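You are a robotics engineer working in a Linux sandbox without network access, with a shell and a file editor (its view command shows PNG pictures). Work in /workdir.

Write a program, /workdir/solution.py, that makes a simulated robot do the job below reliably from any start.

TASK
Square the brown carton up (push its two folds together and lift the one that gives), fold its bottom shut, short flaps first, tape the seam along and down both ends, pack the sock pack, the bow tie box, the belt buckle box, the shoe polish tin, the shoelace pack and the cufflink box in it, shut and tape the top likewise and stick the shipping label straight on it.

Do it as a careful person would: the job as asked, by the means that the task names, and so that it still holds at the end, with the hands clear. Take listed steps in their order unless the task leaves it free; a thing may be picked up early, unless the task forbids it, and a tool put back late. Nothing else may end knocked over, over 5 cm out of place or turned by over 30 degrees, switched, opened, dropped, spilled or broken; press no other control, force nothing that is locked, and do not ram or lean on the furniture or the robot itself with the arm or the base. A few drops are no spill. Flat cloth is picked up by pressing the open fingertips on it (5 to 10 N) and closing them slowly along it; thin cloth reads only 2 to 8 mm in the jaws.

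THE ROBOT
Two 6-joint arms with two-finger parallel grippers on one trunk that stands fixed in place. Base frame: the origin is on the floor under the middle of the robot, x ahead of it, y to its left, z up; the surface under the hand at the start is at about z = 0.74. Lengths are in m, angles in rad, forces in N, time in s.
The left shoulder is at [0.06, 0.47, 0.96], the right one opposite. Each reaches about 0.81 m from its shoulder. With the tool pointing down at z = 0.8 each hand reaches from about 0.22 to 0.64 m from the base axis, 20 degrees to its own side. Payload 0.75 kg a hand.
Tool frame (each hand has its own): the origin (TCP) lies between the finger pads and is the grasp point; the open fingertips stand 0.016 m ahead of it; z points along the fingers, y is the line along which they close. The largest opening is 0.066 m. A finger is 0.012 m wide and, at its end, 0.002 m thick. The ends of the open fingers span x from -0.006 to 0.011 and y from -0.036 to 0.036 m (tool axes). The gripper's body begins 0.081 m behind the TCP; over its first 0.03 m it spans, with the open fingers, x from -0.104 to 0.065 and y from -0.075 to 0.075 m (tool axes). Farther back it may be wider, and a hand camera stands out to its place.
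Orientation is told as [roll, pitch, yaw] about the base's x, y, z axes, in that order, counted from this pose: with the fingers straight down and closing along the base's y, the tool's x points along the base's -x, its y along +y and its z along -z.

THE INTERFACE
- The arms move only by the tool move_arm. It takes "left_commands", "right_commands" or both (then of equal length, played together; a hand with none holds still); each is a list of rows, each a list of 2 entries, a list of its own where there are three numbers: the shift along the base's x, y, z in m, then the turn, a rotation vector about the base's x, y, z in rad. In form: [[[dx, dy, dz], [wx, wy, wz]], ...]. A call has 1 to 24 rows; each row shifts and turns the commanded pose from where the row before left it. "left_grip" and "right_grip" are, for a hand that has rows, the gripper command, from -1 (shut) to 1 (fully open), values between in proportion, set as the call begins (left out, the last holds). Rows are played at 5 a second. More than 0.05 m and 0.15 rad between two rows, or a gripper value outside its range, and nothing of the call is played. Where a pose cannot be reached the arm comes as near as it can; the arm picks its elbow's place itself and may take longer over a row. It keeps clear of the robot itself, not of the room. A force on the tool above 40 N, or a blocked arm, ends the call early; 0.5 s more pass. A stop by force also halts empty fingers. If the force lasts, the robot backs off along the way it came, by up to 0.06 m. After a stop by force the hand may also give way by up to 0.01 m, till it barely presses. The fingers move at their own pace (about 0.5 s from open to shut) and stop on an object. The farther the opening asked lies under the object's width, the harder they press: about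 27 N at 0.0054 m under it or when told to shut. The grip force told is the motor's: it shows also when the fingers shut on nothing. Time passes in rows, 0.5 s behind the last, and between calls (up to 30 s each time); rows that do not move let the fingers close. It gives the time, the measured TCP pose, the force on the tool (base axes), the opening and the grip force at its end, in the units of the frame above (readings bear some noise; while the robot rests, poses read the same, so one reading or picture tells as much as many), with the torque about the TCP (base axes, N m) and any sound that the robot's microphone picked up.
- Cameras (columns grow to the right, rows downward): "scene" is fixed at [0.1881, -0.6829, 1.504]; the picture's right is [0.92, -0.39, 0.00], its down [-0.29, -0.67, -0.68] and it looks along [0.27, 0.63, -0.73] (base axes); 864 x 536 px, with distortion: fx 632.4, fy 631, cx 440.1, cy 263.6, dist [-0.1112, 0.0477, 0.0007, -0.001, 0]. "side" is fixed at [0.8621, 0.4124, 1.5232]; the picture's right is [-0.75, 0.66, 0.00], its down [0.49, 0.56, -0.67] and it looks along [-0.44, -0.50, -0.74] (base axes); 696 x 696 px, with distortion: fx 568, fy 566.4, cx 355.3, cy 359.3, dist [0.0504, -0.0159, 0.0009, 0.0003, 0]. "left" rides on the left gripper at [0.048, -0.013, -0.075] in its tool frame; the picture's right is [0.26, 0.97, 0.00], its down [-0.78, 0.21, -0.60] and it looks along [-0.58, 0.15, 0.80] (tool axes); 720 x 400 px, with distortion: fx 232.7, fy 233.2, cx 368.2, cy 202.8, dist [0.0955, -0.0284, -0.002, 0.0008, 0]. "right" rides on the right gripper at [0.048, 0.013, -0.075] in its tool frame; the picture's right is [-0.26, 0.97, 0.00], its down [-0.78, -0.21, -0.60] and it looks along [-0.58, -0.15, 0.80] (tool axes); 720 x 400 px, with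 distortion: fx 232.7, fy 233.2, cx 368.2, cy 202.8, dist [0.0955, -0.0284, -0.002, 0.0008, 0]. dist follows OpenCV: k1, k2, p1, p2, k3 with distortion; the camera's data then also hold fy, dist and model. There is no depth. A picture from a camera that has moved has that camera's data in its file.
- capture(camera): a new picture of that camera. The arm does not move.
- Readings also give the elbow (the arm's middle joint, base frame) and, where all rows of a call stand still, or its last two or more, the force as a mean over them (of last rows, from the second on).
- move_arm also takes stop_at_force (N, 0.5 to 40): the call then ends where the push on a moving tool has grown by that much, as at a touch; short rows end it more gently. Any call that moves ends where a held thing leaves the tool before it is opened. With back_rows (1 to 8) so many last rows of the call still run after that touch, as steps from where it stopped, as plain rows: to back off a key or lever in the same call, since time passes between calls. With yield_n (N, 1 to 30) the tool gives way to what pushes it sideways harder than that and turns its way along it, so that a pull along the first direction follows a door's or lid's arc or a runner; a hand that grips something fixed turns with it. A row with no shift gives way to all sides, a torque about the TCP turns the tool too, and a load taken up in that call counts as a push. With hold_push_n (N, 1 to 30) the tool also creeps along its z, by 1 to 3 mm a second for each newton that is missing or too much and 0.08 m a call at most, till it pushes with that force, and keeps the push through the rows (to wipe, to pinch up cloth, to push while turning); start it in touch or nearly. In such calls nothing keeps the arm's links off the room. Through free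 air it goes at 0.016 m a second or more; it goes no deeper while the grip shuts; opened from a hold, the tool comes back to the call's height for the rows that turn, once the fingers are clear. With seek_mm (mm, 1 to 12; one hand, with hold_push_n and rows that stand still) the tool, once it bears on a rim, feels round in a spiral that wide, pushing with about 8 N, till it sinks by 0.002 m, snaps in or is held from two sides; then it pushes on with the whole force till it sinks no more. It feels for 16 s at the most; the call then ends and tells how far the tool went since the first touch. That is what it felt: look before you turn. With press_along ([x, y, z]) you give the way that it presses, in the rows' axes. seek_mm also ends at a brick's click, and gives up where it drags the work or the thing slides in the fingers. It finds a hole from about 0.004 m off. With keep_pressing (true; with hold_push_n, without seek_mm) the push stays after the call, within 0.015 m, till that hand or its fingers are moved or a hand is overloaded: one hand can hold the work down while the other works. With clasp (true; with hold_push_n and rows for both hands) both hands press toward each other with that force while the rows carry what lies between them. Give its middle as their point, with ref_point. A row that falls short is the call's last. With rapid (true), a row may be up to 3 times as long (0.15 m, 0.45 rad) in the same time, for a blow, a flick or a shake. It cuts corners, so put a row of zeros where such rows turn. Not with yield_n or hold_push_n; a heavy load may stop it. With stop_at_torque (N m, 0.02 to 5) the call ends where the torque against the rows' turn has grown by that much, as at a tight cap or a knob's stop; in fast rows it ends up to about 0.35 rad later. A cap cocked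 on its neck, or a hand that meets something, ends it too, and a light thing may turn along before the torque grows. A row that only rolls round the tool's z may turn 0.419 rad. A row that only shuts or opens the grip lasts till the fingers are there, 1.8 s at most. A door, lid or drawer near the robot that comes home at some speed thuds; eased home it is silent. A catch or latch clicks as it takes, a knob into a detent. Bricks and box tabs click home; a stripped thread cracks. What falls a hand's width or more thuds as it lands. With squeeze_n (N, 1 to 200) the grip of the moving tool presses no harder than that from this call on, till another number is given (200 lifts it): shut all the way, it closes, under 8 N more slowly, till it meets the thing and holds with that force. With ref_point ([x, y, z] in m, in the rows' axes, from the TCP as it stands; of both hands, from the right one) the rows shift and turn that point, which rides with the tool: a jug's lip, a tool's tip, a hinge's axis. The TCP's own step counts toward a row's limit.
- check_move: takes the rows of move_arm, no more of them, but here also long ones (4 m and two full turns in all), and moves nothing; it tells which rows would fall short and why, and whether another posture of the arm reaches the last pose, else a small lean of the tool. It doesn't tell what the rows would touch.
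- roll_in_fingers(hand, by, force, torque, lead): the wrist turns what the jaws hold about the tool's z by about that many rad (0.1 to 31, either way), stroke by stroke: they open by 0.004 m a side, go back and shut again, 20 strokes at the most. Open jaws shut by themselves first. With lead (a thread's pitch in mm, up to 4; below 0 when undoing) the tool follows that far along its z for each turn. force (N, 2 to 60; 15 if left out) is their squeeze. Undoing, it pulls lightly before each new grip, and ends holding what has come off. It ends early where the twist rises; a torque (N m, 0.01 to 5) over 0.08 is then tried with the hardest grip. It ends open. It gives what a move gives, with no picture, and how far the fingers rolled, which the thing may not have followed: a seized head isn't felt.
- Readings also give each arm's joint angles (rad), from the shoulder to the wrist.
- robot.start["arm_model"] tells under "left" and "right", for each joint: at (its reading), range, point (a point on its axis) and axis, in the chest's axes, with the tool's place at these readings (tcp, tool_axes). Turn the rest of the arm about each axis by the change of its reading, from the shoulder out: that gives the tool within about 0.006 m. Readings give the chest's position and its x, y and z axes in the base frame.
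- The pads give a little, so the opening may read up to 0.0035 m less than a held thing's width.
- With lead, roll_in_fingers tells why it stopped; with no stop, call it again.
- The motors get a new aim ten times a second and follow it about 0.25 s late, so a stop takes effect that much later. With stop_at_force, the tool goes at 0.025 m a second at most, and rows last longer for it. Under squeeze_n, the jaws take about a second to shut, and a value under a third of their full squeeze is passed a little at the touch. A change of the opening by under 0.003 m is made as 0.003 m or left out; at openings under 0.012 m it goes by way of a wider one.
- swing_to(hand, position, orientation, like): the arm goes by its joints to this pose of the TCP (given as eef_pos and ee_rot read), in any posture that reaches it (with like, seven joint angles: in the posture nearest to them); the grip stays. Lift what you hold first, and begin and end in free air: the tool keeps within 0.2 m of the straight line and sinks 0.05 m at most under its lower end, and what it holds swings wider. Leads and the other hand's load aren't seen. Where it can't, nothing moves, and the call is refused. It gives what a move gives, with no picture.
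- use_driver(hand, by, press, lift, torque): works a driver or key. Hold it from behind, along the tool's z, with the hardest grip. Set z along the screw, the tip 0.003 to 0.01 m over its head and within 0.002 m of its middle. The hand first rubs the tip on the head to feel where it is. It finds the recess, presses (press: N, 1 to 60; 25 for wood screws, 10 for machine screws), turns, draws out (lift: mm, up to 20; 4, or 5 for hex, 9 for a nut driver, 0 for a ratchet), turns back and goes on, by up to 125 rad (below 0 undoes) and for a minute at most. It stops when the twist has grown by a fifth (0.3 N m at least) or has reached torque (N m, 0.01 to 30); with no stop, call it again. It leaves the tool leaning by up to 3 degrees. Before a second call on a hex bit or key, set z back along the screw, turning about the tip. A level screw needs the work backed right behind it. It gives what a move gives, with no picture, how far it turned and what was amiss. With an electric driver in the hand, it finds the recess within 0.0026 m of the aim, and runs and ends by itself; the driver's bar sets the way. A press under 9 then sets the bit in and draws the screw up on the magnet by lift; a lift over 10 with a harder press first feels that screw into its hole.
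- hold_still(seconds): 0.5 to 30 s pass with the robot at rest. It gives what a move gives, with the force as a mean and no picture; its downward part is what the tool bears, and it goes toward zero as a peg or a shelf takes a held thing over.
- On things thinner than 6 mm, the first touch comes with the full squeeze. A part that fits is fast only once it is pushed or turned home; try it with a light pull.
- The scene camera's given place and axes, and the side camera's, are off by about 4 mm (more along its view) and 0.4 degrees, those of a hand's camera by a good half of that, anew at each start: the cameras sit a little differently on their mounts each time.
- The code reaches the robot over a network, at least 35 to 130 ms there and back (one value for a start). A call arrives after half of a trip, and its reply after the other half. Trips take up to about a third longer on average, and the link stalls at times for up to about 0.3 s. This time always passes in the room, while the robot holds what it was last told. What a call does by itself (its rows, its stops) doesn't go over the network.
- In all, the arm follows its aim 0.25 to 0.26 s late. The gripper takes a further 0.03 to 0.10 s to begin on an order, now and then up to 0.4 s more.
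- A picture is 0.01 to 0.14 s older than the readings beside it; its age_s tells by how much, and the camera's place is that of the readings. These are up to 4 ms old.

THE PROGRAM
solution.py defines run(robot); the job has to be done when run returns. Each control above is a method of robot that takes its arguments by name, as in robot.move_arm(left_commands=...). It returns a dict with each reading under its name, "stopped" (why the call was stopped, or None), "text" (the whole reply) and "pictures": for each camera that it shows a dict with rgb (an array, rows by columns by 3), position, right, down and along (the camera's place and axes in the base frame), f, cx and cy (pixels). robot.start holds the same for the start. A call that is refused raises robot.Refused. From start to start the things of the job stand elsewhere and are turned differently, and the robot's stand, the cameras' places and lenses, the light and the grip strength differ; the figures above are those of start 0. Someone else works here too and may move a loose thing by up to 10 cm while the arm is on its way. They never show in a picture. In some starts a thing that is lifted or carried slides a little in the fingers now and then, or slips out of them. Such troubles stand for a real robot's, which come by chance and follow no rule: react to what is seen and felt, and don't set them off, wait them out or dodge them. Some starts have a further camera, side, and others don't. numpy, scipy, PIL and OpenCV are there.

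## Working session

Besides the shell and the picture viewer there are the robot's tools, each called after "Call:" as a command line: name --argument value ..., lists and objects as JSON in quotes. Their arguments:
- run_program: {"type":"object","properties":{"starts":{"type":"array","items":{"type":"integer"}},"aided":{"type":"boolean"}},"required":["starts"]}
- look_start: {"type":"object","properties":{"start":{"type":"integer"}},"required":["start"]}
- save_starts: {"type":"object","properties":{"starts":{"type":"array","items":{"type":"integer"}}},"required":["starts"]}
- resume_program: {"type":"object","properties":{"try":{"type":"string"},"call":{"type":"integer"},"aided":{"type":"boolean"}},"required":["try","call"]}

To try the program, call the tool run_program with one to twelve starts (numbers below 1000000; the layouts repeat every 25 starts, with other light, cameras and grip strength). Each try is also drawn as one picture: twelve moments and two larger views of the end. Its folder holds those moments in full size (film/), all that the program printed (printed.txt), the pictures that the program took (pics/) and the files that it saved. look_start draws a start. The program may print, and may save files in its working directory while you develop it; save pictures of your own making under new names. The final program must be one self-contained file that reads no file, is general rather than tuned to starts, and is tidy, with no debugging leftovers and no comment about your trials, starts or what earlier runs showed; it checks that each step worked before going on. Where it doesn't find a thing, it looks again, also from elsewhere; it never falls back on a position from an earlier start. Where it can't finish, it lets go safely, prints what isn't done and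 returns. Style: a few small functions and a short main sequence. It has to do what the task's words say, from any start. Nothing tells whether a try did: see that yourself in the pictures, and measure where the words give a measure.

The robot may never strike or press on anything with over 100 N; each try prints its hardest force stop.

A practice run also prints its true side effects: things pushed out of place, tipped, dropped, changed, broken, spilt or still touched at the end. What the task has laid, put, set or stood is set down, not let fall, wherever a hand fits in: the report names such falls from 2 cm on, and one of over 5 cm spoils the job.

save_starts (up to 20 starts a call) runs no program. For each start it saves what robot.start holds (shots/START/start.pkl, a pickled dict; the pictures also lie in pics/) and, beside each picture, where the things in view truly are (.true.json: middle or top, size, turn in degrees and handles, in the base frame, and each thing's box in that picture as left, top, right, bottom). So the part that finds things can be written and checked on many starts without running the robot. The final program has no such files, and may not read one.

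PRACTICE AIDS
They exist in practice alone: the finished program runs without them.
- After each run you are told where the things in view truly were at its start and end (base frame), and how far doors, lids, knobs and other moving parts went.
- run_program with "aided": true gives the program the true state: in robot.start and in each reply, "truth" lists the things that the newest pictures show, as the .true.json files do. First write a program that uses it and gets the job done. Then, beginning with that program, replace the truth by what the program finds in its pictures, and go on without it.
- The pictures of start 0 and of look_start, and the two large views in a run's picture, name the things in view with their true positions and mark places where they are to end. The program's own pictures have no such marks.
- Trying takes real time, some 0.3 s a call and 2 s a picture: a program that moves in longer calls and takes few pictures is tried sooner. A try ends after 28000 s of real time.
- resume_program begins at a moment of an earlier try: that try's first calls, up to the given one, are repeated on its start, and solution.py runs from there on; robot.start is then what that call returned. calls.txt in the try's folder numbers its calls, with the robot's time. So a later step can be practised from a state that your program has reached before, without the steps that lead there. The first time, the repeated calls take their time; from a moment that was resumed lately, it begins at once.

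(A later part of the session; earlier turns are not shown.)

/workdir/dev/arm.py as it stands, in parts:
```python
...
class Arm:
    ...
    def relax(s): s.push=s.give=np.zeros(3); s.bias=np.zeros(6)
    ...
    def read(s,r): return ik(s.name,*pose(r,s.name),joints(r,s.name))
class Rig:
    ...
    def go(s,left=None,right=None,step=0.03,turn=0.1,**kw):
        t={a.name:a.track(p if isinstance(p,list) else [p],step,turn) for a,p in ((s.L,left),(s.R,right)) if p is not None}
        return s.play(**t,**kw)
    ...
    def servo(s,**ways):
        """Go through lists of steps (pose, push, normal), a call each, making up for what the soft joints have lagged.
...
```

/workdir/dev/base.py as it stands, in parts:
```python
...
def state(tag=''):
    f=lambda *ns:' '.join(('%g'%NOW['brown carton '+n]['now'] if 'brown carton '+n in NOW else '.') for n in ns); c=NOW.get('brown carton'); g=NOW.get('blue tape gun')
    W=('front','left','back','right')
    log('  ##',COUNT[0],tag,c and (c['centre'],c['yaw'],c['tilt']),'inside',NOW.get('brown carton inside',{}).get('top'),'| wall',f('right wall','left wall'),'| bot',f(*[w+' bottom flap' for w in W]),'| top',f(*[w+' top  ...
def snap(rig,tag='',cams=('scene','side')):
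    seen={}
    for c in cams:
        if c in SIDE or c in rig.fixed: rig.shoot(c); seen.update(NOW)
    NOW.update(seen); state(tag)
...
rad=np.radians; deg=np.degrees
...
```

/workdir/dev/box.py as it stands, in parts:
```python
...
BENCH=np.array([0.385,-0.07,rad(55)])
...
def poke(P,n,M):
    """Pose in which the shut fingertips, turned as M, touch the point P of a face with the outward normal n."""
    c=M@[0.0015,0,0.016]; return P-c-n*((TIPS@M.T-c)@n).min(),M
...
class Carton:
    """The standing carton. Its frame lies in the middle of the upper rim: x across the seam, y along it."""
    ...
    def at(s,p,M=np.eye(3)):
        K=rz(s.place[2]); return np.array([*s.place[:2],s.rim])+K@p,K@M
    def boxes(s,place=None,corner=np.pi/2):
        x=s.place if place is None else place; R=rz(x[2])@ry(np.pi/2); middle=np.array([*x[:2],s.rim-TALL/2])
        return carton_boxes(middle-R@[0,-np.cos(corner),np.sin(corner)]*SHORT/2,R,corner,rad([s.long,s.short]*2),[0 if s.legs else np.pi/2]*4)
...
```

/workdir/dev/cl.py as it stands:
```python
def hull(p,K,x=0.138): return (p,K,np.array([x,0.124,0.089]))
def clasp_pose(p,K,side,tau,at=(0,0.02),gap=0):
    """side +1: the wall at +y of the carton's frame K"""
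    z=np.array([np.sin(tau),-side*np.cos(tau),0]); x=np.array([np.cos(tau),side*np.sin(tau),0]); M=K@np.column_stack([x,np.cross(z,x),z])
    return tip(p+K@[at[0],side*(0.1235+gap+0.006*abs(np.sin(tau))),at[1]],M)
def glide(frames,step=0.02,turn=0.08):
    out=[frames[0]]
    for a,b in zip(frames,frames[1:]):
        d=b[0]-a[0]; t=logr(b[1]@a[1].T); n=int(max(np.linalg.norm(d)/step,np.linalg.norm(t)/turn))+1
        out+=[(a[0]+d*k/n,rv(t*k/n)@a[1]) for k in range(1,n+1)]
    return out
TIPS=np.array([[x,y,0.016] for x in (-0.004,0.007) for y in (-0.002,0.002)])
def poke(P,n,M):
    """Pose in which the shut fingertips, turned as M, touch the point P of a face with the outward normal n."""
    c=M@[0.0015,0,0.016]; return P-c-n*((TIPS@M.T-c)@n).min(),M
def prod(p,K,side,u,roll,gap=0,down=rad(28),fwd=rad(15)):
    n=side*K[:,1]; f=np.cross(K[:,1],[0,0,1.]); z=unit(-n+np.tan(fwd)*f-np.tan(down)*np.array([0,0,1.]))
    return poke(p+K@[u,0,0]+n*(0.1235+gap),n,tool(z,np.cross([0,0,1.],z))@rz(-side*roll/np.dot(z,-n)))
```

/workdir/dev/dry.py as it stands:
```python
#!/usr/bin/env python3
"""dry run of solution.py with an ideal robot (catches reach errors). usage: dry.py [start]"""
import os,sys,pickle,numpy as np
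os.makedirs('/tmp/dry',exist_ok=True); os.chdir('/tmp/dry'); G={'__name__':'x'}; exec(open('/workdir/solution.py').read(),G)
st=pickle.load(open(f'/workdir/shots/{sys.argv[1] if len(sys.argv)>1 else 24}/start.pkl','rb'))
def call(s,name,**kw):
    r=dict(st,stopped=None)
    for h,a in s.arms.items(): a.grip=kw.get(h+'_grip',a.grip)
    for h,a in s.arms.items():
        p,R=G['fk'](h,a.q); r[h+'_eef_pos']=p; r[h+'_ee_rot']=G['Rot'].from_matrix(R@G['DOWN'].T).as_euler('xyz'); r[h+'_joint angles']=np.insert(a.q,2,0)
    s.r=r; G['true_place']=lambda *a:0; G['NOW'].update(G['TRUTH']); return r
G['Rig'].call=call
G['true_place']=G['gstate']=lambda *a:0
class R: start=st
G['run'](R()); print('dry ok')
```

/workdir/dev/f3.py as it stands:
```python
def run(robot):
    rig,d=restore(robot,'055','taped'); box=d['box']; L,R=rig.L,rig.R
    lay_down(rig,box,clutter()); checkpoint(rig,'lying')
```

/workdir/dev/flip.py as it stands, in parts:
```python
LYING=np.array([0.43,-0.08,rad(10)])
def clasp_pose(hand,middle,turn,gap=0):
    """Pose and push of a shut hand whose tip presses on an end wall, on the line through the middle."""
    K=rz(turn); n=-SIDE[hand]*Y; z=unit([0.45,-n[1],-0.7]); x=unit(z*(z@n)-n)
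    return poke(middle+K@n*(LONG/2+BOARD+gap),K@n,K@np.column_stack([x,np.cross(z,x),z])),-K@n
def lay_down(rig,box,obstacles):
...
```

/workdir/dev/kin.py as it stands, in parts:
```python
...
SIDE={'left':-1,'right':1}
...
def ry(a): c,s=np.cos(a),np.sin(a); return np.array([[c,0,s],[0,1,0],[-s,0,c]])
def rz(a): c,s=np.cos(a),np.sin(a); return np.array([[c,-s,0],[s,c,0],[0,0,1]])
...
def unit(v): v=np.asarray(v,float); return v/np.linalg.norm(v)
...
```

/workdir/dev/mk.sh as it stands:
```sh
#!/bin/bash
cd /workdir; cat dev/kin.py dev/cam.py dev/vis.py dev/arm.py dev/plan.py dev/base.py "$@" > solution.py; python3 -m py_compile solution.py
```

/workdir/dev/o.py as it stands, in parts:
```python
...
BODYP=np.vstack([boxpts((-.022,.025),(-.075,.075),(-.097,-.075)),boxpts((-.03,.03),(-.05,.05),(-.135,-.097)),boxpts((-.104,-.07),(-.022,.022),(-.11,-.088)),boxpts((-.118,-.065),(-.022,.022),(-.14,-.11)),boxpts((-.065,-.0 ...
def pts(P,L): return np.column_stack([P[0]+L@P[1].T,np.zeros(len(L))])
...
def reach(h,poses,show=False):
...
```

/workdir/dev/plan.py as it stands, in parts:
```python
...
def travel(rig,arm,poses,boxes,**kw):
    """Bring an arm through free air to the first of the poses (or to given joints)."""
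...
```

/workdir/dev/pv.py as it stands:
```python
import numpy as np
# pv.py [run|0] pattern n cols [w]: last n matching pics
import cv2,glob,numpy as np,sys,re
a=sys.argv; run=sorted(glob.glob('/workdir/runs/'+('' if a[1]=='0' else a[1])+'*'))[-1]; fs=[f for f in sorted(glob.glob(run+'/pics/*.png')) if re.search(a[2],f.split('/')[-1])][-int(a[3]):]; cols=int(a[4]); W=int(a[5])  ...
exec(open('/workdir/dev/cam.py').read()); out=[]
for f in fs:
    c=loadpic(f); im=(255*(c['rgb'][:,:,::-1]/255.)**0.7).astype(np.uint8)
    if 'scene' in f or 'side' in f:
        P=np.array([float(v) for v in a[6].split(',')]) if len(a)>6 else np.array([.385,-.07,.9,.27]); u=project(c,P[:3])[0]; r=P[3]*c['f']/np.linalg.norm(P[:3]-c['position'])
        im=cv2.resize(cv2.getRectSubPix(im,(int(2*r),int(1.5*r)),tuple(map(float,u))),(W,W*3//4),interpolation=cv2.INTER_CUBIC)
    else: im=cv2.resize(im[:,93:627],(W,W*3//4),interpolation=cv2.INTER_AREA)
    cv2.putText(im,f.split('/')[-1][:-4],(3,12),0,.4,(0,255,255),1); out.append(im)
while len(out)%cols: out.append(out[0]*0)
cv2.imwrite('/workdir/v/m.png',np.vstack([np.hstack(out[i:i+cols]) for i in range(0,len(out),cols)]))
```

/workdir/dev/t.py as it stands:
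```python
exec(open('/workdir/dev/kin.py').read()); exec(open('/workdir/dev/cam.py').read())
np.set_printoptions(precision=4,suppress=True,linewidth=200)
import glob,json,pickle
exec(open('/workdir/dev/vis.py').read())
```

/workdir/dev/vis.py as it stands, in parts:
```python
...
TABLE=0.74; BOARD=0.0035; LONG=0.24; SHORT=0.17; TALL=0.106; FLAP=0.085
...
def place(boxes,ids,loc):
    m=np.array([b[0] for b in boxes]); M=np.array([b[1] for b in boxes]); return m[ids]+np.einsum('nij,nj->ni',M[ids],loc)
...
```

Call:
resume_program --try "055_start24" --call 297 --aided true

```text
start 24: the program ran to its end; ended at 677 s after 191 calls; force stops 0; side effects: none; picture: runs/058_start24/film.png
truly, at the start (base frame, m): brown carton middle [0.43, -0.035, 0.742], turned -90.0 degrees; sock pack middle [0.289, 0.184, 0.759], turned 62.0 degrees; brown carton inside top [0.383, -0.035, 0.828], turned -90.0 degrees; bow tie box middle [0.507, 0.162, 0.753], turned 92.0 degrees; belt buckle box middle [0.39, 0.277, 0.752], turned -87.0 degrees; shoe polish tin middle [0.467, 0.264, 0.751], turned 97.0 degrees; shoelace pack middle [0.601, 0.116, 0.75], turned -1.0 degrees; cufflink box middle [0.305, 0.275, 0.755], turned -95.0 degrees; shipping label middle [0.59, 0.225, 0.815], turned -90.0 degrees; small sail middle [0.355, 0.381, 0.779], turned -90.0 degrees; small sail middle [0.355, 0.436, 0.779], turned -90.0 degrees; topmast middle [0.49, 0.355, 0.783], turned -70.0 degrees; brown carton front bottom flap middle [0.334, -0.035, 0.742], turned to 0.0 degrees (shut 90.0, open 0.0); brown carton back bottom flap middle [0.334, -0.205, 0.752], turned to 0.0 degrees (shut 90.0, open 0.0); brown carton left bottom flap middle [0.338, 0.0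, 0.749], turned to 0.0 degrees (shut 90.0, open 0.0); brown carton back wall middle [0.43, -0.205, 0.752], turned to 178.0 degrees (shut 90.0, open 0.0)
truly, at the end (base frame, m): brown carton middle [0.301, -0.084, 0.879], turned -44.0 degrees; sock pack middle [0.289, 0.184, 0.759], turned 62.0 degrees; brown carton inside top [0.361, -0.021, 0.926], turned -44.0 degrees; bow tie box middle [0.507, 0.163, 0.753], turned 92.0 degrees; belt buckle box middle [0.39, 0.277, 0.752], turned -87.0 degrees; shoe polish tin middle [0.467, 0.264, 0.751], turned 97.0 degrees; shoelace pack middle [0.603, 0.117, 0.75], turned -2.0 degrees; cufflink box middle [0.305, 0.275, 0.755], turned -95.0 degrees; shipping label middle [0.59, 0.225, 0.815], turned -90.0 degrees; brown carton left wall middle [0.273, 0.063, 0.879], turned to 89.9 degrees (shut 90.0, open 0.0); brown carton right wall middle [0.449, -0.105, 0.879], turned to 89.9 degrees (shut 90.0, open 0.0); brown carton left bottom flap middle [0.304, 0.033, 0.924], turned to 96.1 degrees (shut 90.0, open 0.0); brown carton right bottom flap middle [0.418, -0.076, 0.927], turned to 91.4 degrees (shut 90.0, open 0.0); brown carton left top flap middle [0.273, 0.063, 0.787], turned to 0.0 degrees (shut 90.0, open 0.0); brown carton right top flap middle [0.449, -0.106, 0.787], turned to 0.0 degrees (shut 90.0, open 0.0); brown carton front bottom flap middle [0.331, -0.053, 0.932], turned to 90.3 degrees (shut 90.0, open 0.0)
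truly, parts that move: brown carton front bottom flap turns from 90 (shut) to 0 (open) degrees: 0 at the start, 0 to 90.6 on the way, 90.3 at the end; brown carton back bottom flap turns from 90 (shut) to 0 (open) degrees: 0 at the start, 0 to 90.7 on the way, 90.1 at the end; brown carton left bottom flap turns from 90 (shut) to 0 (open) degrees: 0 at the start, 0 to 97 on the way, 96.1 at the end; brown carton back wall turns from 90 (shut) to 0 (open) degrees: 178 at the start, 90 to 178 on the way, 90 at the end; brown carton left wall turns from 90 (shut) to 0 (open) degrees: 90 at the start, 89.9 to 90 on the way, 89.9 at the end; brown carton left top flap turns from 90 (shut) to 0 (open) degrees: 0 at the start, 0 to 0 on the way, 0 at the end; brown carton front top flap turns from 90 (shut) to 0 (open) degrees: -0.4 at the start, -0.4 to 0.3 on the way, -0.2 at the end; brown carton right wall turns from 90 (shut) to 0 (open) degrees: 90 at the start, 89.9 to 90 on the way, 89.9 at the end
```

```bash
cd /workdir; dev/ls '## [0-9]+ \(|!!|## no' | sed 's/| wall.*//' | cut -c1-200
```

```text
 ## 310 (48,90,-1,6) ([0.341,-0.134,0.908],-33.0,100) 
 ## 312 (later) ([0.342,-0.134,0.911],-32.0,101) 
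 ## 325 (40,90,-1,6) ([0.338,-0.136,0.907],-33.0,100) 
 ## 327 (later) ([0.339,-0.136,0.908],-33.0,100) 
 ## 342 (55,90,-1,6) ([0.335,-0.134,0.907],-33.0,99) 
 ## 344 (later) ([0.335,-0.134,0.909],-33.0,100) 
 ## 358 (48,60,-1,6) ([0.331,-0.13,0.909],-35.0,101) 
 ## 360 (later) ([0.332,-0.13,0.911],-35.0,101) 
 ## 375 (48,120,-1,6) ([0.327,-0.125,0.909],-36.0,101) 
 ## 377 (later) ([0.327,-0.126,0.911],-36.0,101) 
 ## 393 (48,-90,-1,6) ([0.323,-0.121,0.907],-37.0,100) 
 ## 395 (later) ([0.324,-0.122,0.909],-37.0,101) 
 ## 411 (48,90,0,6) ([0.321,-0.123,0.899],-37.0,90) 
 ## 413 (later) ([0.322,-0.123,0.9],-37.0,90) 
 ## 426 (30,90,0,6) ([0.308,-0.101,0.903],-38.0,98) 
 ## 428 (later) ([0.308,-0.102,0.904],-38.0,98) 
 !! ["left hand out of reach,approached as far as the arm can: row 1 (row 1: the arm would meet the robot's body; short by 0.008 m and 0.017 rad)"]
 ## 442 (20,90,-1,10) ([0.31,-0.095,0.894],-42.0,92) 
 ## 444 (later) ([0.311,-0.095,0.895],-42.0,92) 
 !! ["left hand out of reach,approached as far as the arm can: row 3 (row 3: the arm would meet the robot's body; short by 0.006 m and 0.07 rad)"]
 !! ["left hand out of reach,approached as far as the arm can: row 1 (row 1: the arm would meet the robot's body; short by 0.009 m and 0.087 rad)"]
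 !! ["left hand out of reach,approached as far as the arm can: row 1 (row 1: the arm would meet the robot's body; short by 0.01 m and 0.087 rad)"]
 !! ["left hand out of reach,approached as far as the arm can: row 1 (row 1: the arm would meet the robot's body; short by 0.009 m and 0.087 rad)"]
## no 20 0 the left arm is held up on its way
 ## 465 (48,90,-1,3) ([0.305,-0.089,0.9],-42.0,97) 
 ## 467 (later) ([0.305,-0.089,0.902],-42.0,98) 
 ## 482 (48,45,-1,6) ([0.303,-0.086,0.905],-43.0,98) 
 ## 484 (later) ([0.304,-0.087,0.907],-42.0,99) 
```

```bash
cd /workdir
python3 - <<'E'
s=open('dev/flip.py').read()
s=s.replace("z=unit([0.45,-n[1],-0.7]); x=unit(z*(z@n)-n)","z=unit([0.2,-1,-1] if hand=='left' else [0.7,1,-0.7]); x=unit(z*(z@n)-n)").replace("K@np.column_stack([x,np.cross(z,x),z]))","K@np.column_stack([x,np.cross(z,x),z])@rz(rad(65)*SIDE[hand]))")
s=s.replace("0,6)","0,5)").replace("(2,4,6)","(2.5,5)")
open('dev/flip.py','w').write(s)
E
dev/mk.sh dev/box.py dev/gun.py dev/flip.py dev/f3.py && python3 dev/dry.py
```

```text
Traceback (most recent call last):
  File "/workdir/dev/dry.py", line 15, in <module>
    G['run'](R()); print('dry ok')
    ~~~~~~~~^^^^^
  File "<string>", line 608, in run
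  File "<string>", line 599, in lay_down
  File "<string>", line 362, in travel
  File "<string>", line 358, in posture
  File "<string>", line 354, in posture
  File "<string>", line 180, in track
  File "<string>", line 174, in follow
x.Unreachable: left [0.2974 0.0335 0.9634] [ 1.0614  0.1229  1.9549  3.024  -0.2355  0.8893]
```

Call:
resume_program --try "055_start24" --call 297 --aided true

```text
start 24: the program crashed; ended at 416 s after 0 calls; force stops 0; side effects: none; picture: runs/059_start24/film.png
truly, at the start (base frame, m): brown carton middle [0.43, -0.035, 0.742], turned -90.0 degrees; sock pack middle [0.289, 0.184, 0.759], turned 62.0 degrees; brown carton inside top [0.383, -0.035, 0.828], turned -90.0 degrees; bow tie box middle [0.507, 0.162, 0.753], turned 92.0 degrees; belt buckle box middle [0.39, 0.277, 0.752], turned -87.0 degrees; shoe polish tin middle [0.467, 0.264, 0.751], turned 97.0 degrees; shoelace pack middle [0.601, 0.116, 0.75], turned -1.0 degrees; cufflink box middle [0.305, 0.275, 0.755], turned -95.0 degrees; shipping label middle [0.59, 0.225, 0.815], turned -90.0 degrees; small sail middle [0.355, 0.381, 0.779], turned -90.0 degrees; small sail middle [0.355, 0.436, 0.779], turned -90.0 degrees; topmast middle [0.49, 0.355, 0.783], turned -70.0 degrees; brown carton front bottom flap middle [0.334, -0.035, 0.742], turned to 0.0 degrees (shut 90.0, open 0.0); brown carton back bottom flap middle [0.334, -0.205, 0.752], turned to 0.0 degrees (shut 90.0, open 0.0); brown carton left bottom flap middle [0.338, 0.0, 0.749], turned to 0.0 degrees (shut 90.0, open 0.0); brown carton back wall middle [0.43, -0.205, 0.752], turned to 178.0 degrees (shut 90.0, open 0.0)
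truly, at the end (base frame, m): brown carton middle [0.342, -0.137, 0.879], turned -33.0 degrees; sock pack middle [0.289, 0.184, 0.759], turned 62.0 degrees; brown carton inside top [0.389, -0.064, 0.926], turned -33.0 degrees; bow tie box middle [0.507, 0.163, 0.753], turned 92.0 degrees; belt buckle box middle [0.39, 0.277, 0.752], turned -87.0 degrees; shoe polish tin middle [0.467, 0.264, 0.751], turned 97.0 degrees; shoelace pack middle [0.603, 0.117, 0.75], turned -2.0 degrees; cufflink box middle [0.305, 0.275, 0.755], turned -95.0 degrees; shipping label middle [0.59, 0.225, 0.815], turned -90.0 degrees; small sail middle [0.355, 0.491, 0.779], turned -90.0 degrees; small sail middle [0.355, 0.436, 0.779], turned -90.0 degrees; small sail middle [0.355, 0.381, 0.779], turned -90.0 degrees; sail stand middle [0.355, 0.435, 0.77], turned -90.0 degrees; blue tape gun middle [0.441, -0.438, 0.769], turned 9.0 degrees; topmast middle [0.49, 0.475, 0.783], turned -90.0 degrees; model cannon middle [0.306, 0.632, 0.751], turned -115.0 degrees
truly, parts that move: brown carton front bottom flap turns from 90 (shut) to 0 (open) degrees: 0 at the start, 0 to 0 on the way, 0 at the end; brown carton back bottom flap turns from 90 (shut) to 0 (open) degrees: 0 at the start, 0 to 0 on the way, 0 at the end; brown carton left bottom flap turns from 90 (shut) to 0 (open) degrees: 0 at the start, 0 to 0 on the way, 0 at the end; brown carton back wall turns from 90 (shut) to 0 (open) degrees: 178 at the start, 178 to 178 on the way, 178 at the end
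Traceback (most recent call last):
  File "solution.py", line 608, in run
    lay_down(rig,box,clutter()); checkpoint(rig,'lying')
    ~~~~~~~~^^^^^^^^^^^^^^^^^^^
  File "solution.py", line 599, in lay_down
    for h,a in rig.arms.items(): travel(rig,a,[step(h,start,0.035)[0]]+[step(h,w)[0] for w in way],box.boxes()+obstacles,**{h+'_grip':-1})
                                 ~~~~~~^^^^^^^^^^^^^^^^^^^^^^^^^^^^^^^^^^^^^^^^^^^^^^^^^^^^^^^^^^^^^^^^^^^^^^^^^^^^^^^^^^^^^^^^^^^^^^^^^^^
  File "solution.py", line 362, in travel
    goal=poses if isinstance(poses,np.ndarray) else posture(arm,poses)[0]
                                                    ~~~~~~~^^^^^^^^^^^
  File "solution.py", line 358, in posture
    if best is None: raise err
                     ^^^^^^^^^
  File "solution.py", line 354, in posture
    seen.append(q); t=np.array([q]+arm.track(poses[1:],q=q))
                                   ~~~~~~~~~^^^^^^^^^^^^^^^
  File "solution.py", line 180, in track
    for k in range(1,n+1): q=s.follow((a[0]+d*k/n,rv(t*k/n)@a[1]),q); out.append(q)
                             ~~~~~~~~^^^^^^^^^^^^^^^^^^^^^^^^^^^^^^^
  File "solution.py", line 174, in follow
    if np.linalg.norm(p-P[0])>0.002 or np.linalg.norm(logr(P[1]@R.T))>0.06: raise Unreachable(f'{s.name} {P[0]} {q}')
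                                                                            ^^^^^^^^^^^^^^^^^^^^^^^^^^^^^^^^^^^^^^^^^
<run_path>.Unreachable: left [0.2974 0.0335 0.9634] [ 1.0614  0.1229  1.9549  3.024  -0.2355  0.8893]
```

```bash
cd /workdir; dev/ls | sed 's/| wall.*//' | cut -c1-400; python3 dev/pv.py 0 'side' 7 4 420 .4,-.07,.87,.3
```

```text
 ~~~~~~~~^^^^^^^^^^^^^^^^^^^^^^^^^^^^^^^
 File "solution.py", line 174, in follow
 if np.linalg.norm(p-P[0])>0.002 or np.linalg.norm(logr(P[1]@R.T))>0.06: raise Unreachable(f'{s.name} {P[0]} {q}')
 ^^^^^^^^^^^^^^^^^^^^^^^^^^^^^^^^^^^^^^^^^
<run_path>.Unreachable: left [0.2974 0.0335 0.9634] [1.0614 0.1229 1.9549 3.024 -0.2355 0.8893]
```

View /workdir/v/m.png

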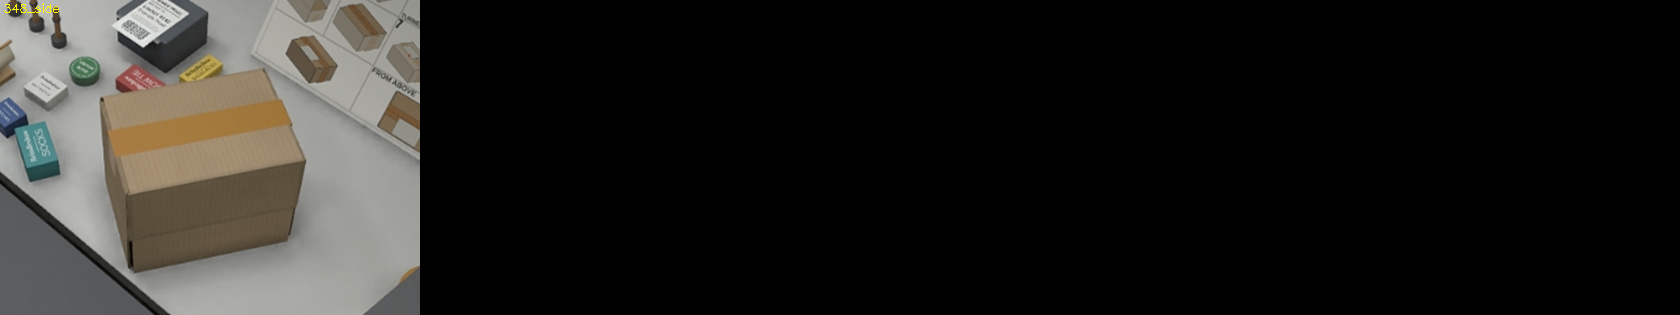

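```bash
cd /workdir; cat > dev/a20.py <<'E'
exec(open('/workdir/dev/o.py').read()); exec(open('/workdir/dev/box.py').read()); exec(open('/workdir/dev/flip.py').read())
box=Carton(BENCH,True); start=np.append(box.at(np.array([-0.068,0,-0.06]))[0],box.place[2]); ahead=rz(LYING[2])@X
arc=[np.append([*LYING[:2],TABLE]+ahead*(0.2*np.sin(a)-0.135)+Z*0.2*np.cos(a),LYING[2]) for a in rad([19,25,31,37,41])]
high=arc[0]+[-0.02,0,0.03,0]; lifted=start+[0,0,0.05,0]; way=[*np.linspace(start,lifted,4),*np.linspace(lifted,high,7)[1:],*arc]
def P(h,w,lean,t,roll):
    K=rz(w[3]); n=-SIDE[h]*Y; z=-n*np.cos(rad(lean))+np.sin(rad(lean))*(ry(rad(t))@X); x=unit(z*(z@n)-n)
    return poke(w[:3]+K@n*.1235,K@n,K@np.column_stack([x,np.cross(z,x),z])@rz(rad(roll)))
for h in SIDE:
    res=[]
    for lean in (42,50):
      for t0 in range(15,120,15):
        for dt in (0,30,60):
          for roll in (65,115,-65,-115):
            ps=[P(h,w,lean,t0+dt*min(k/10,1),roll) for k,w in enumerate(way)]; m,Q,why=reach(h,ps)
            if Q is None: continue
            B=np.vstack([pts(p,BODYP) for p in ps]); deck=B[B[:,0]<0.18][:,2].min() if (B[:,0]<0.18).any() else 2
            res.append((round(min(m,.5),2),why,lean,t0,dt,roll,round(deck,2),np.round(Q[[0,-1],3:],1).ravel()))
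    for dt in (0,30,60):
        for r in sorted([r for r in res if r[4]==dt and r[6]>0.89],key=lambda r:-r[0])[:5]: print(h,*r)
E
python3 dev/a20.py
```

```text
right 0.5 h 42 30 0 65 2 [1.2 1.4 0.8 2.1 0.9 0.4]
right 0.5 h 42 30 0 115 2 [1.2 1.4 1.6 2.1 0.9 1.3]
right 0.5 h 42 30 0 -65 2 [ 1.2  1.4 -1.5  2.1  0.9 -1.8]
right 0.5 h 42 45 0 65 2 [1.1 1.4 1.1 1.8 0.8 0.9]
right 0.5 h 42 45 0 115 2 [1.1 1.4 2.  1.8 0.8 1.8]
right 0.5 h 42 30 30 65 2 [1.2 1.4 0.8 1.4 0.8 1.5]
right 0.5 h 42 30 30 115 2 [1.2 1.4 1.6 1.4 0.8 2.4]
right 0.5 h 42 30 30 -65 2 [ 1.2  1.4 -1.5  1.4  0.8 -0.8]
right 0.5 h 42 30 30 -115 2 [ 1.2  1.4 -2.4  1.4  0.8 -1.6]
right 0.5 h 42 45 30 65 2 [1.1 1.4 1.1 1.1 0.9 1.9]
right 0.5 h 42 30 60 65 2 [1.2 1.4 0.8 1.  1.1 2.3]
right 0.5 h 42 30 60 -65 2 [ 1.2  1.4 -1.5  1.   1.1  0. ]
right 0.5 h 42 30 60 -115 2 [ 1.2  1.4 -2.4  1.   1.1 -0.9]
right 0.5 h 42 45 60 65 2 [1.1 1.4 1.1 0.9 1.3 2.5]
right 0.5 h 42 45 60 -65 2 [ 1.1  1.4 -1.2  0.9  1.3  0.3]
```

```bash
cd /workdir; sed -i "s/^for h in SIDE:/for h in ['left']:/; s/r\[6\]>0.89/r[6]>0.86/; s/range(15,120,15)/range(30,150,15)/; s/for lean in (42,50)/for lean in (42,50,56)/" dev/a20.py; python3 dev/a20.py
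```

```text
left 0.43 s 56 90 0 115 0.9 [-0.6  0.7  2.3  0.6  0.7  0.1]
left 0.43 s 56 90 0 -115 0.9 [-0.6  0.7  0.   0.6  0.7 -2.1]
left 0.28 s 56 105 0 -115 0.91 [-0.5  0.4  0.   0.7  0.9 -2.1]
left 0.27 s 56 105 0 115 0.9 [-0.5  0.4  2.3  0.7  0.9  0.1]
left 0.26 s 50 90 0 115 0.89 [-0.8  0.7  2.5  0.8  0.6 -0.1]
left 0.43 s 56 60 30 115 0.89 [-0.8  1.3  2.1  0.6  0.7  0.1]
left 0.43 s 56 60 30 -115 0.88 [-0.8  1.3 -0.1  0.6  0.7 -2.1]
left 0.42 s 56 75 30 115 0.9 [-0.7  1.   2.2  0.7  0.9  0.1]
left 0.42 s 56 75 30 -115 0.9 [-0.7  1.  -0.   0.7  0.9 -2.1]
left 0.34 s 56 90 30 -115 0.9 [-0.6  0.7  0.   0.8  1.2 -2.1]
left 0.4 j 56 60 60 115 0.89 [-0.8  1.3  2.1  0.8  1.2  0.2]
left 0.4 j 56 60 60 -115 0.88 [-0.8  1.3 -0.1  0.8  1.2 -2.1]
left 0.34 s 56 75 60 -115 0.9 [-0.7  1.  -0.   1.   1.4 -2. ]
left 0.33 s 56 75 60 115 0.9 [-0.7  1.   2.2  1.   1.4  0.3]
left 0.31 h 56 45 60 115 0.87 [-0.9  1.5  2.   0.7  0.9  0.1]
```

```bash
cd /workdir; cat > dev/flip.py <<'E'
LYING=np.array([0.43,-0.08,rad(10)])
def clasp_step(hand,state,gap=0,force=0):
    """Pose, push and normal of a shut hand whose tip presses on an end wall; the fingers' backs grip card well.
    The state is the point midway between the tips, the carton's heading and how far the hands have rolled with it."""
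    K=rz(state[3]); n=-SIDE[hand]*K@Y; lean,dip,roll=rad([54,65,115] if hand=='left' else [45,35,65])
    z=-n*np.cos(lean)+np.sin(lean)*K@ry(dip+state[4])@X; x=unit(z*(z@n)-n)
    return poke(state[:3]+n*(LONG/2+BOARD+gap),n,np.column_stack([x,np.cross(z,x),z])@rz(roll)),-n*force,n
def lay_down(rig,box,obstacles):
    """Lift the carton between two fingertips near one long wall, so that it swings on to the other, and set it down."""
    start=np.r_[box.at(np.array([-0.068,0,-0.06]))[0],box.place[2],0]; ahead=rz(LYING[2])@X
    arc=[np.r_[[*LYING[:2],TABLE]+ahead*(0.2*np.sin(a)-0.135)+Z*0.2*np.cos(a),LYING[2],0.8] for a in rad([19,25,31,37,41])]
    lifted=start+[0,0,0.05,0,0.25]; way=[*np.linspace(start,lifted,4),*np.linspace(lifted,arc[0]+[-0.02,0,0.03,0,0],7)[1:],*arc]
    for h,a in rig.arms.items(): travel(rig,a,[clasp_step(h,start,0.035)[0]]+[clasp_step(h,w)[0] for w in way],box.boxes()+obstacles,**{h+'_grip':-1})
    rig.servo(**{h:[clasp_step(h,start,gap)[:2] for gap in (0.02,0.008,0.004)] for h in SIDE})
    for force in (2.5,5): rig.servo(left=[clasp_step('left',start,0,force)[:2]],right=[clasp_step('right',start,0,force)])
    snap(rig,'clasp',['side'])
    for part in (way[1:4],way[4:7],way[7:10],way[10:12],way[12:]):
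        rig.servo(left=[clasp_step('left',w,0,5)[:2] for w in part],right=[clasp_step('right',w,0,5) for w in part]); snap(rig,'way',['side'])
    rig.L.relax(); rig.R.relax(); rig.go(**{h:clasp_step(h,way[-1],0.035)[0] for h in SIDE},step=0.01); snap(rig,'lying')
E
dev/mk.sh dev/box.py dev/gun.py dev/flip.py dev/f3.py && python3 dev/dry.py
```

```text
dry ok
```

Call:
resume_program --try "055_start24" --call 297 --aided true

```text
start 24: the program ran to its end; ended at 450 s after 33 calls; force stops 0; side effects: none; picture: runs/060_start24/film.png
truly, at the start (base frame, m): brown carton middle [0.43, -0.035, 0.742], turned -90.0 degrees; sock pack middle [0.289, 0.184, 0.759], turned 62.0 degrees; brown carton inside top [0.383, -0.035, 0.828], turned -90.0 degrees; bow tie box middle [0.507, 0.162, 0.753], turned 92.0 degrees; belt buckle box middle [0.39, 0.277, 0.752], turned -87.0 degrees; shoe polish tin middle [0.467, 0.264, 0.751], turned 97.0 degrees; shoelace pack middle [0.601, 0.116, 0.75], turned -1.0 degrees; cufflink box middle [0.305, 0.275, 0.755], turned -95.0 degrees; shipping label middle [0.59, 0.225, 0.815], turned -90.0 degrees; small sail middle [0.355, 0.381, 0.779], turned -90.0 degrees; small sail middle [0.355, 0.436, 0.779], turned -90.0 degrees; topmast middle [0.49, 0.355, 0.783], turned -70.0 degrees; brown carton front bottom flap middle [0.334, -0.035, 0.742], turned to 0.0 degrees (shut 90.0, open 0.0); brown carton back bottom flap middle [0.334, -0.205, 0.752], turned to 0.0 degrees (shut 90.0, open 0.0); brown carton left bottom flap middle [0.338, 0.0, 0.749], turned to 0.0 degrees (shut 90.0, open 0.0); brown carton back wall middle [0.43, -0.205, 0.752], turned to 178.0 degrees (shut 90.0, open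 0.0)
truly, at the end (base frame, m): brown carton middle [0.432, -0.079, 0.915], turned -81.0 degrees; sock pack middle [0.289, 0.184, 0.759], turned 62.0 degrees; bow tie box middle [0.507, 0.163, 0.753], turned 92.0 degrees; belt buckle box middle [0.39, 0.277, 0.752], turned -87.0 degrees; shoe polish tin middle [0.467, 0.264, 0.751], turned 97.0 degrees; shoelace pack middle [0.603, 0.117, 0.75], turned -2.0 degrees; cufflink box middle [0.305, 0.275, 0.755], turned -95.0 degrees; shipping label middle [0.59, 0.225, 0.815], turned -90.0 degrees; brown carton left wall middle [0.412, 0.042, 0.828], turned to 90.0 degrees (shut 90.0, open 0.0); brown carton right wall middle [0.452, -0.199, 0.828], turned to 90.0 degrees (shut 90.0, open 0.0); brown carton right top flap middle [0.36, -0.214, 0.829], turned to 0.0 degrees (shut 90.0, open 0.0); brown carton left top flap middle [0.321, 0.026, 0.828], turned to 0.8 degrees (shut 90.0, open 0.0); brown carton right bottom flap middle [0.49, -0.149, 0.829], turned to 94.5 degrees (shut 90.0, open 0.0); brown carton front bottom flap middle [0.484, -0.07, 0.872], turned to 90.5 degrees (shut 90.0, open 0.0); brown carton front top flap middle [0.337, -0.094, 0.915], turned to -0.1 degrees (shut 90.0, open 0.0); brown carton back bottom flap middle [0.484, -0.07, 0.785], turned to 90.5 degrees (shut 90.0, open 0.0)
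truly, parts that move: brown carton front bottom flap turns from 90 (shut) to 0 (open) degrees: 0 at the start, 0 to 90.6 on the way, 90.5 at the end; brown carton back bottom flap turns from 90 (shut) to 0 (open) degrees: 0 at the start, 0 to 90.7 on the way, 90.5 at the end; brown carton left bottom flap turns from 90 (shut) to 0 (open) degrees: 0 at the start, 0 to 97 on the way, 95.1 at the end; brown carton back wall turns from 90 (shut) to 0 (open) degrees: 178 at the start, 90 to 178 on the way, 90 at the end; brown carton left wall turns from 90 (shut) to 0 (open) degrees: 90 at the start, 90 to 90 on the way, 90 at the end; brown carton left top flap turns from 90 (shut) to 0 (open) degrees: 0 at the start, 0 to 0.8 on the way, 0.8 at the end; brown carton back top flap turns from 90 (shut) to 0 (open) degrees: 2.3 at the start, 2.3 to 2.3 on the way, 2.3 at the end; brown carton front top flap turns from 90 (shut) to 0 (open) degrees: -0.4 at the start, -0.4 to -0.1 on the way, -0.1 at the end
```

```bash
cd /workdir; dev/ls | sed 's/| wall.*//' | cut -c1-400; python3 dev/pv.py 0 'side' 7 4 420 .4,-.07,.87,.3
```

```text
298 le[-8 1 -3]f[-2. -1.4 3.1]; 299 le[-1 2 1]f[0.2 0.9 -2.]; 300 le[0 0 -1]f[-0.4 2. -1.2]; 301 re[-3 -5 5]f[7.8 2.1 -6.]; 302 re[-1 1 4]f[2.6 1.2 -4.9]; 303 le[3 2 0]f[-3.5 8.1 2.]; 303 re[0 1 3]f[0.3 0.1 -2.6]; 304 le[-1 0 -1]f[-2.2 5.2 2.1]; 304 re[-1 0 1]f[2.7 1.6 -3.8]; 305 le[0 -1 0]f[-1.2 1.8 1.2]; 305 re[0 0 -1]f[0.7 0.3 -2.2]; 306 le[0 1 0]f[0.8 1.3 1.9]; 306 re[-1 0 -1]f[-4.1 -0. -1.6];
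 ## 308 clasp ([0.339,-0.136,0.879],-33.0,90) 
309 le[0 1 -3]f[2.9 0.2 0.9]; 309 re[0 -1 0]f[-4.7 2.7 -1.8]; 310 le[0 0 -1]f[3.6 -1.7 -0.]; 310 re[0 -1 1]f[-4.3 3.1 -3.2]; 311 le[0 1 2]f[4.1 -3.4 -0.5]; 311 re[-1 -2 2]f[-3.7 3.6 -2.1]; 
 ## 312 way ([0.341,-0.134,0.94],-34.0,115) 
313 le[-2 -1 0]f[2.9 -0.4 0.5]; 313 re[0 0 -1]f[-4.8 3. 0.]; 314 le[1 1 1]f[2. -1.6 -0.8]; 314 re[1 -1 0]f[-5.1 3.4 -0.5]; 315 le[1 1 0]f[-1.7 3.7 1.1]; 315 re[0 0 0]f[-2.3 4.8 -2.1]; 
 ## 316 way ([0.349,-0.102,0.966],-58.0,176) inside None 
317 le[-2 -1 -1]f[-3.1 6. 4.5]; 317 re[0 -1 0]f[0.9 8. -3.5]; 318 le[0 -1 0]f[0. -2.1 0.9]; 318 re[1 0 0]f[-0.5 6.4 -2.8]; 319 le[-2 -1 1]f[-0.9 -1.5 -1.]; 319 re[2 0 0]f[3.3 9. -4.4]; 
 ## 320 way ([0.344,-0.092,0.983],-80.0,170) 
321 le[-1 -1 -1]f[0.1 -3.4 -2.9]; 321 re[1 1 1]f[0.2 5.4 -1.5]; 322 le[0 0 0]f[-1. -2.2 -3.7]; 322 re[2 1 0]f[-0.2 5.5 -1.7]; 
 ## 323 way ([0.384,-0.087,0.945],-80.0,170) inside None 
324 le[0 1 0]f[-0.4 -3.6 -4.6]; 324 re[-2 1 2]f[0.3 5.2 -0.5]; 325 le[0 0 1]f[-1.6 -2. -2.5]; 325 re[1 0 0]f[3.2 8.7 -6.9]; 326 le[-1 -1 2]f[0.9 -4.5 -2.8]; 326 re[1 -1 0]f[0.7 7.2 -5.7]; 
 ## 327 way ([0.433,-0.079,0.915],-80.0,180) inside None 
328 le[0 1 0]f[-0.7 0.2 -4.6]; 328 re[-3 -3 1]f[5.8 4.6 -7.1]; 
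 ## 330 lying ([0.432,-0.079,0.915],-81.0,180) inside None 
CHECKPOINT lying 330
```

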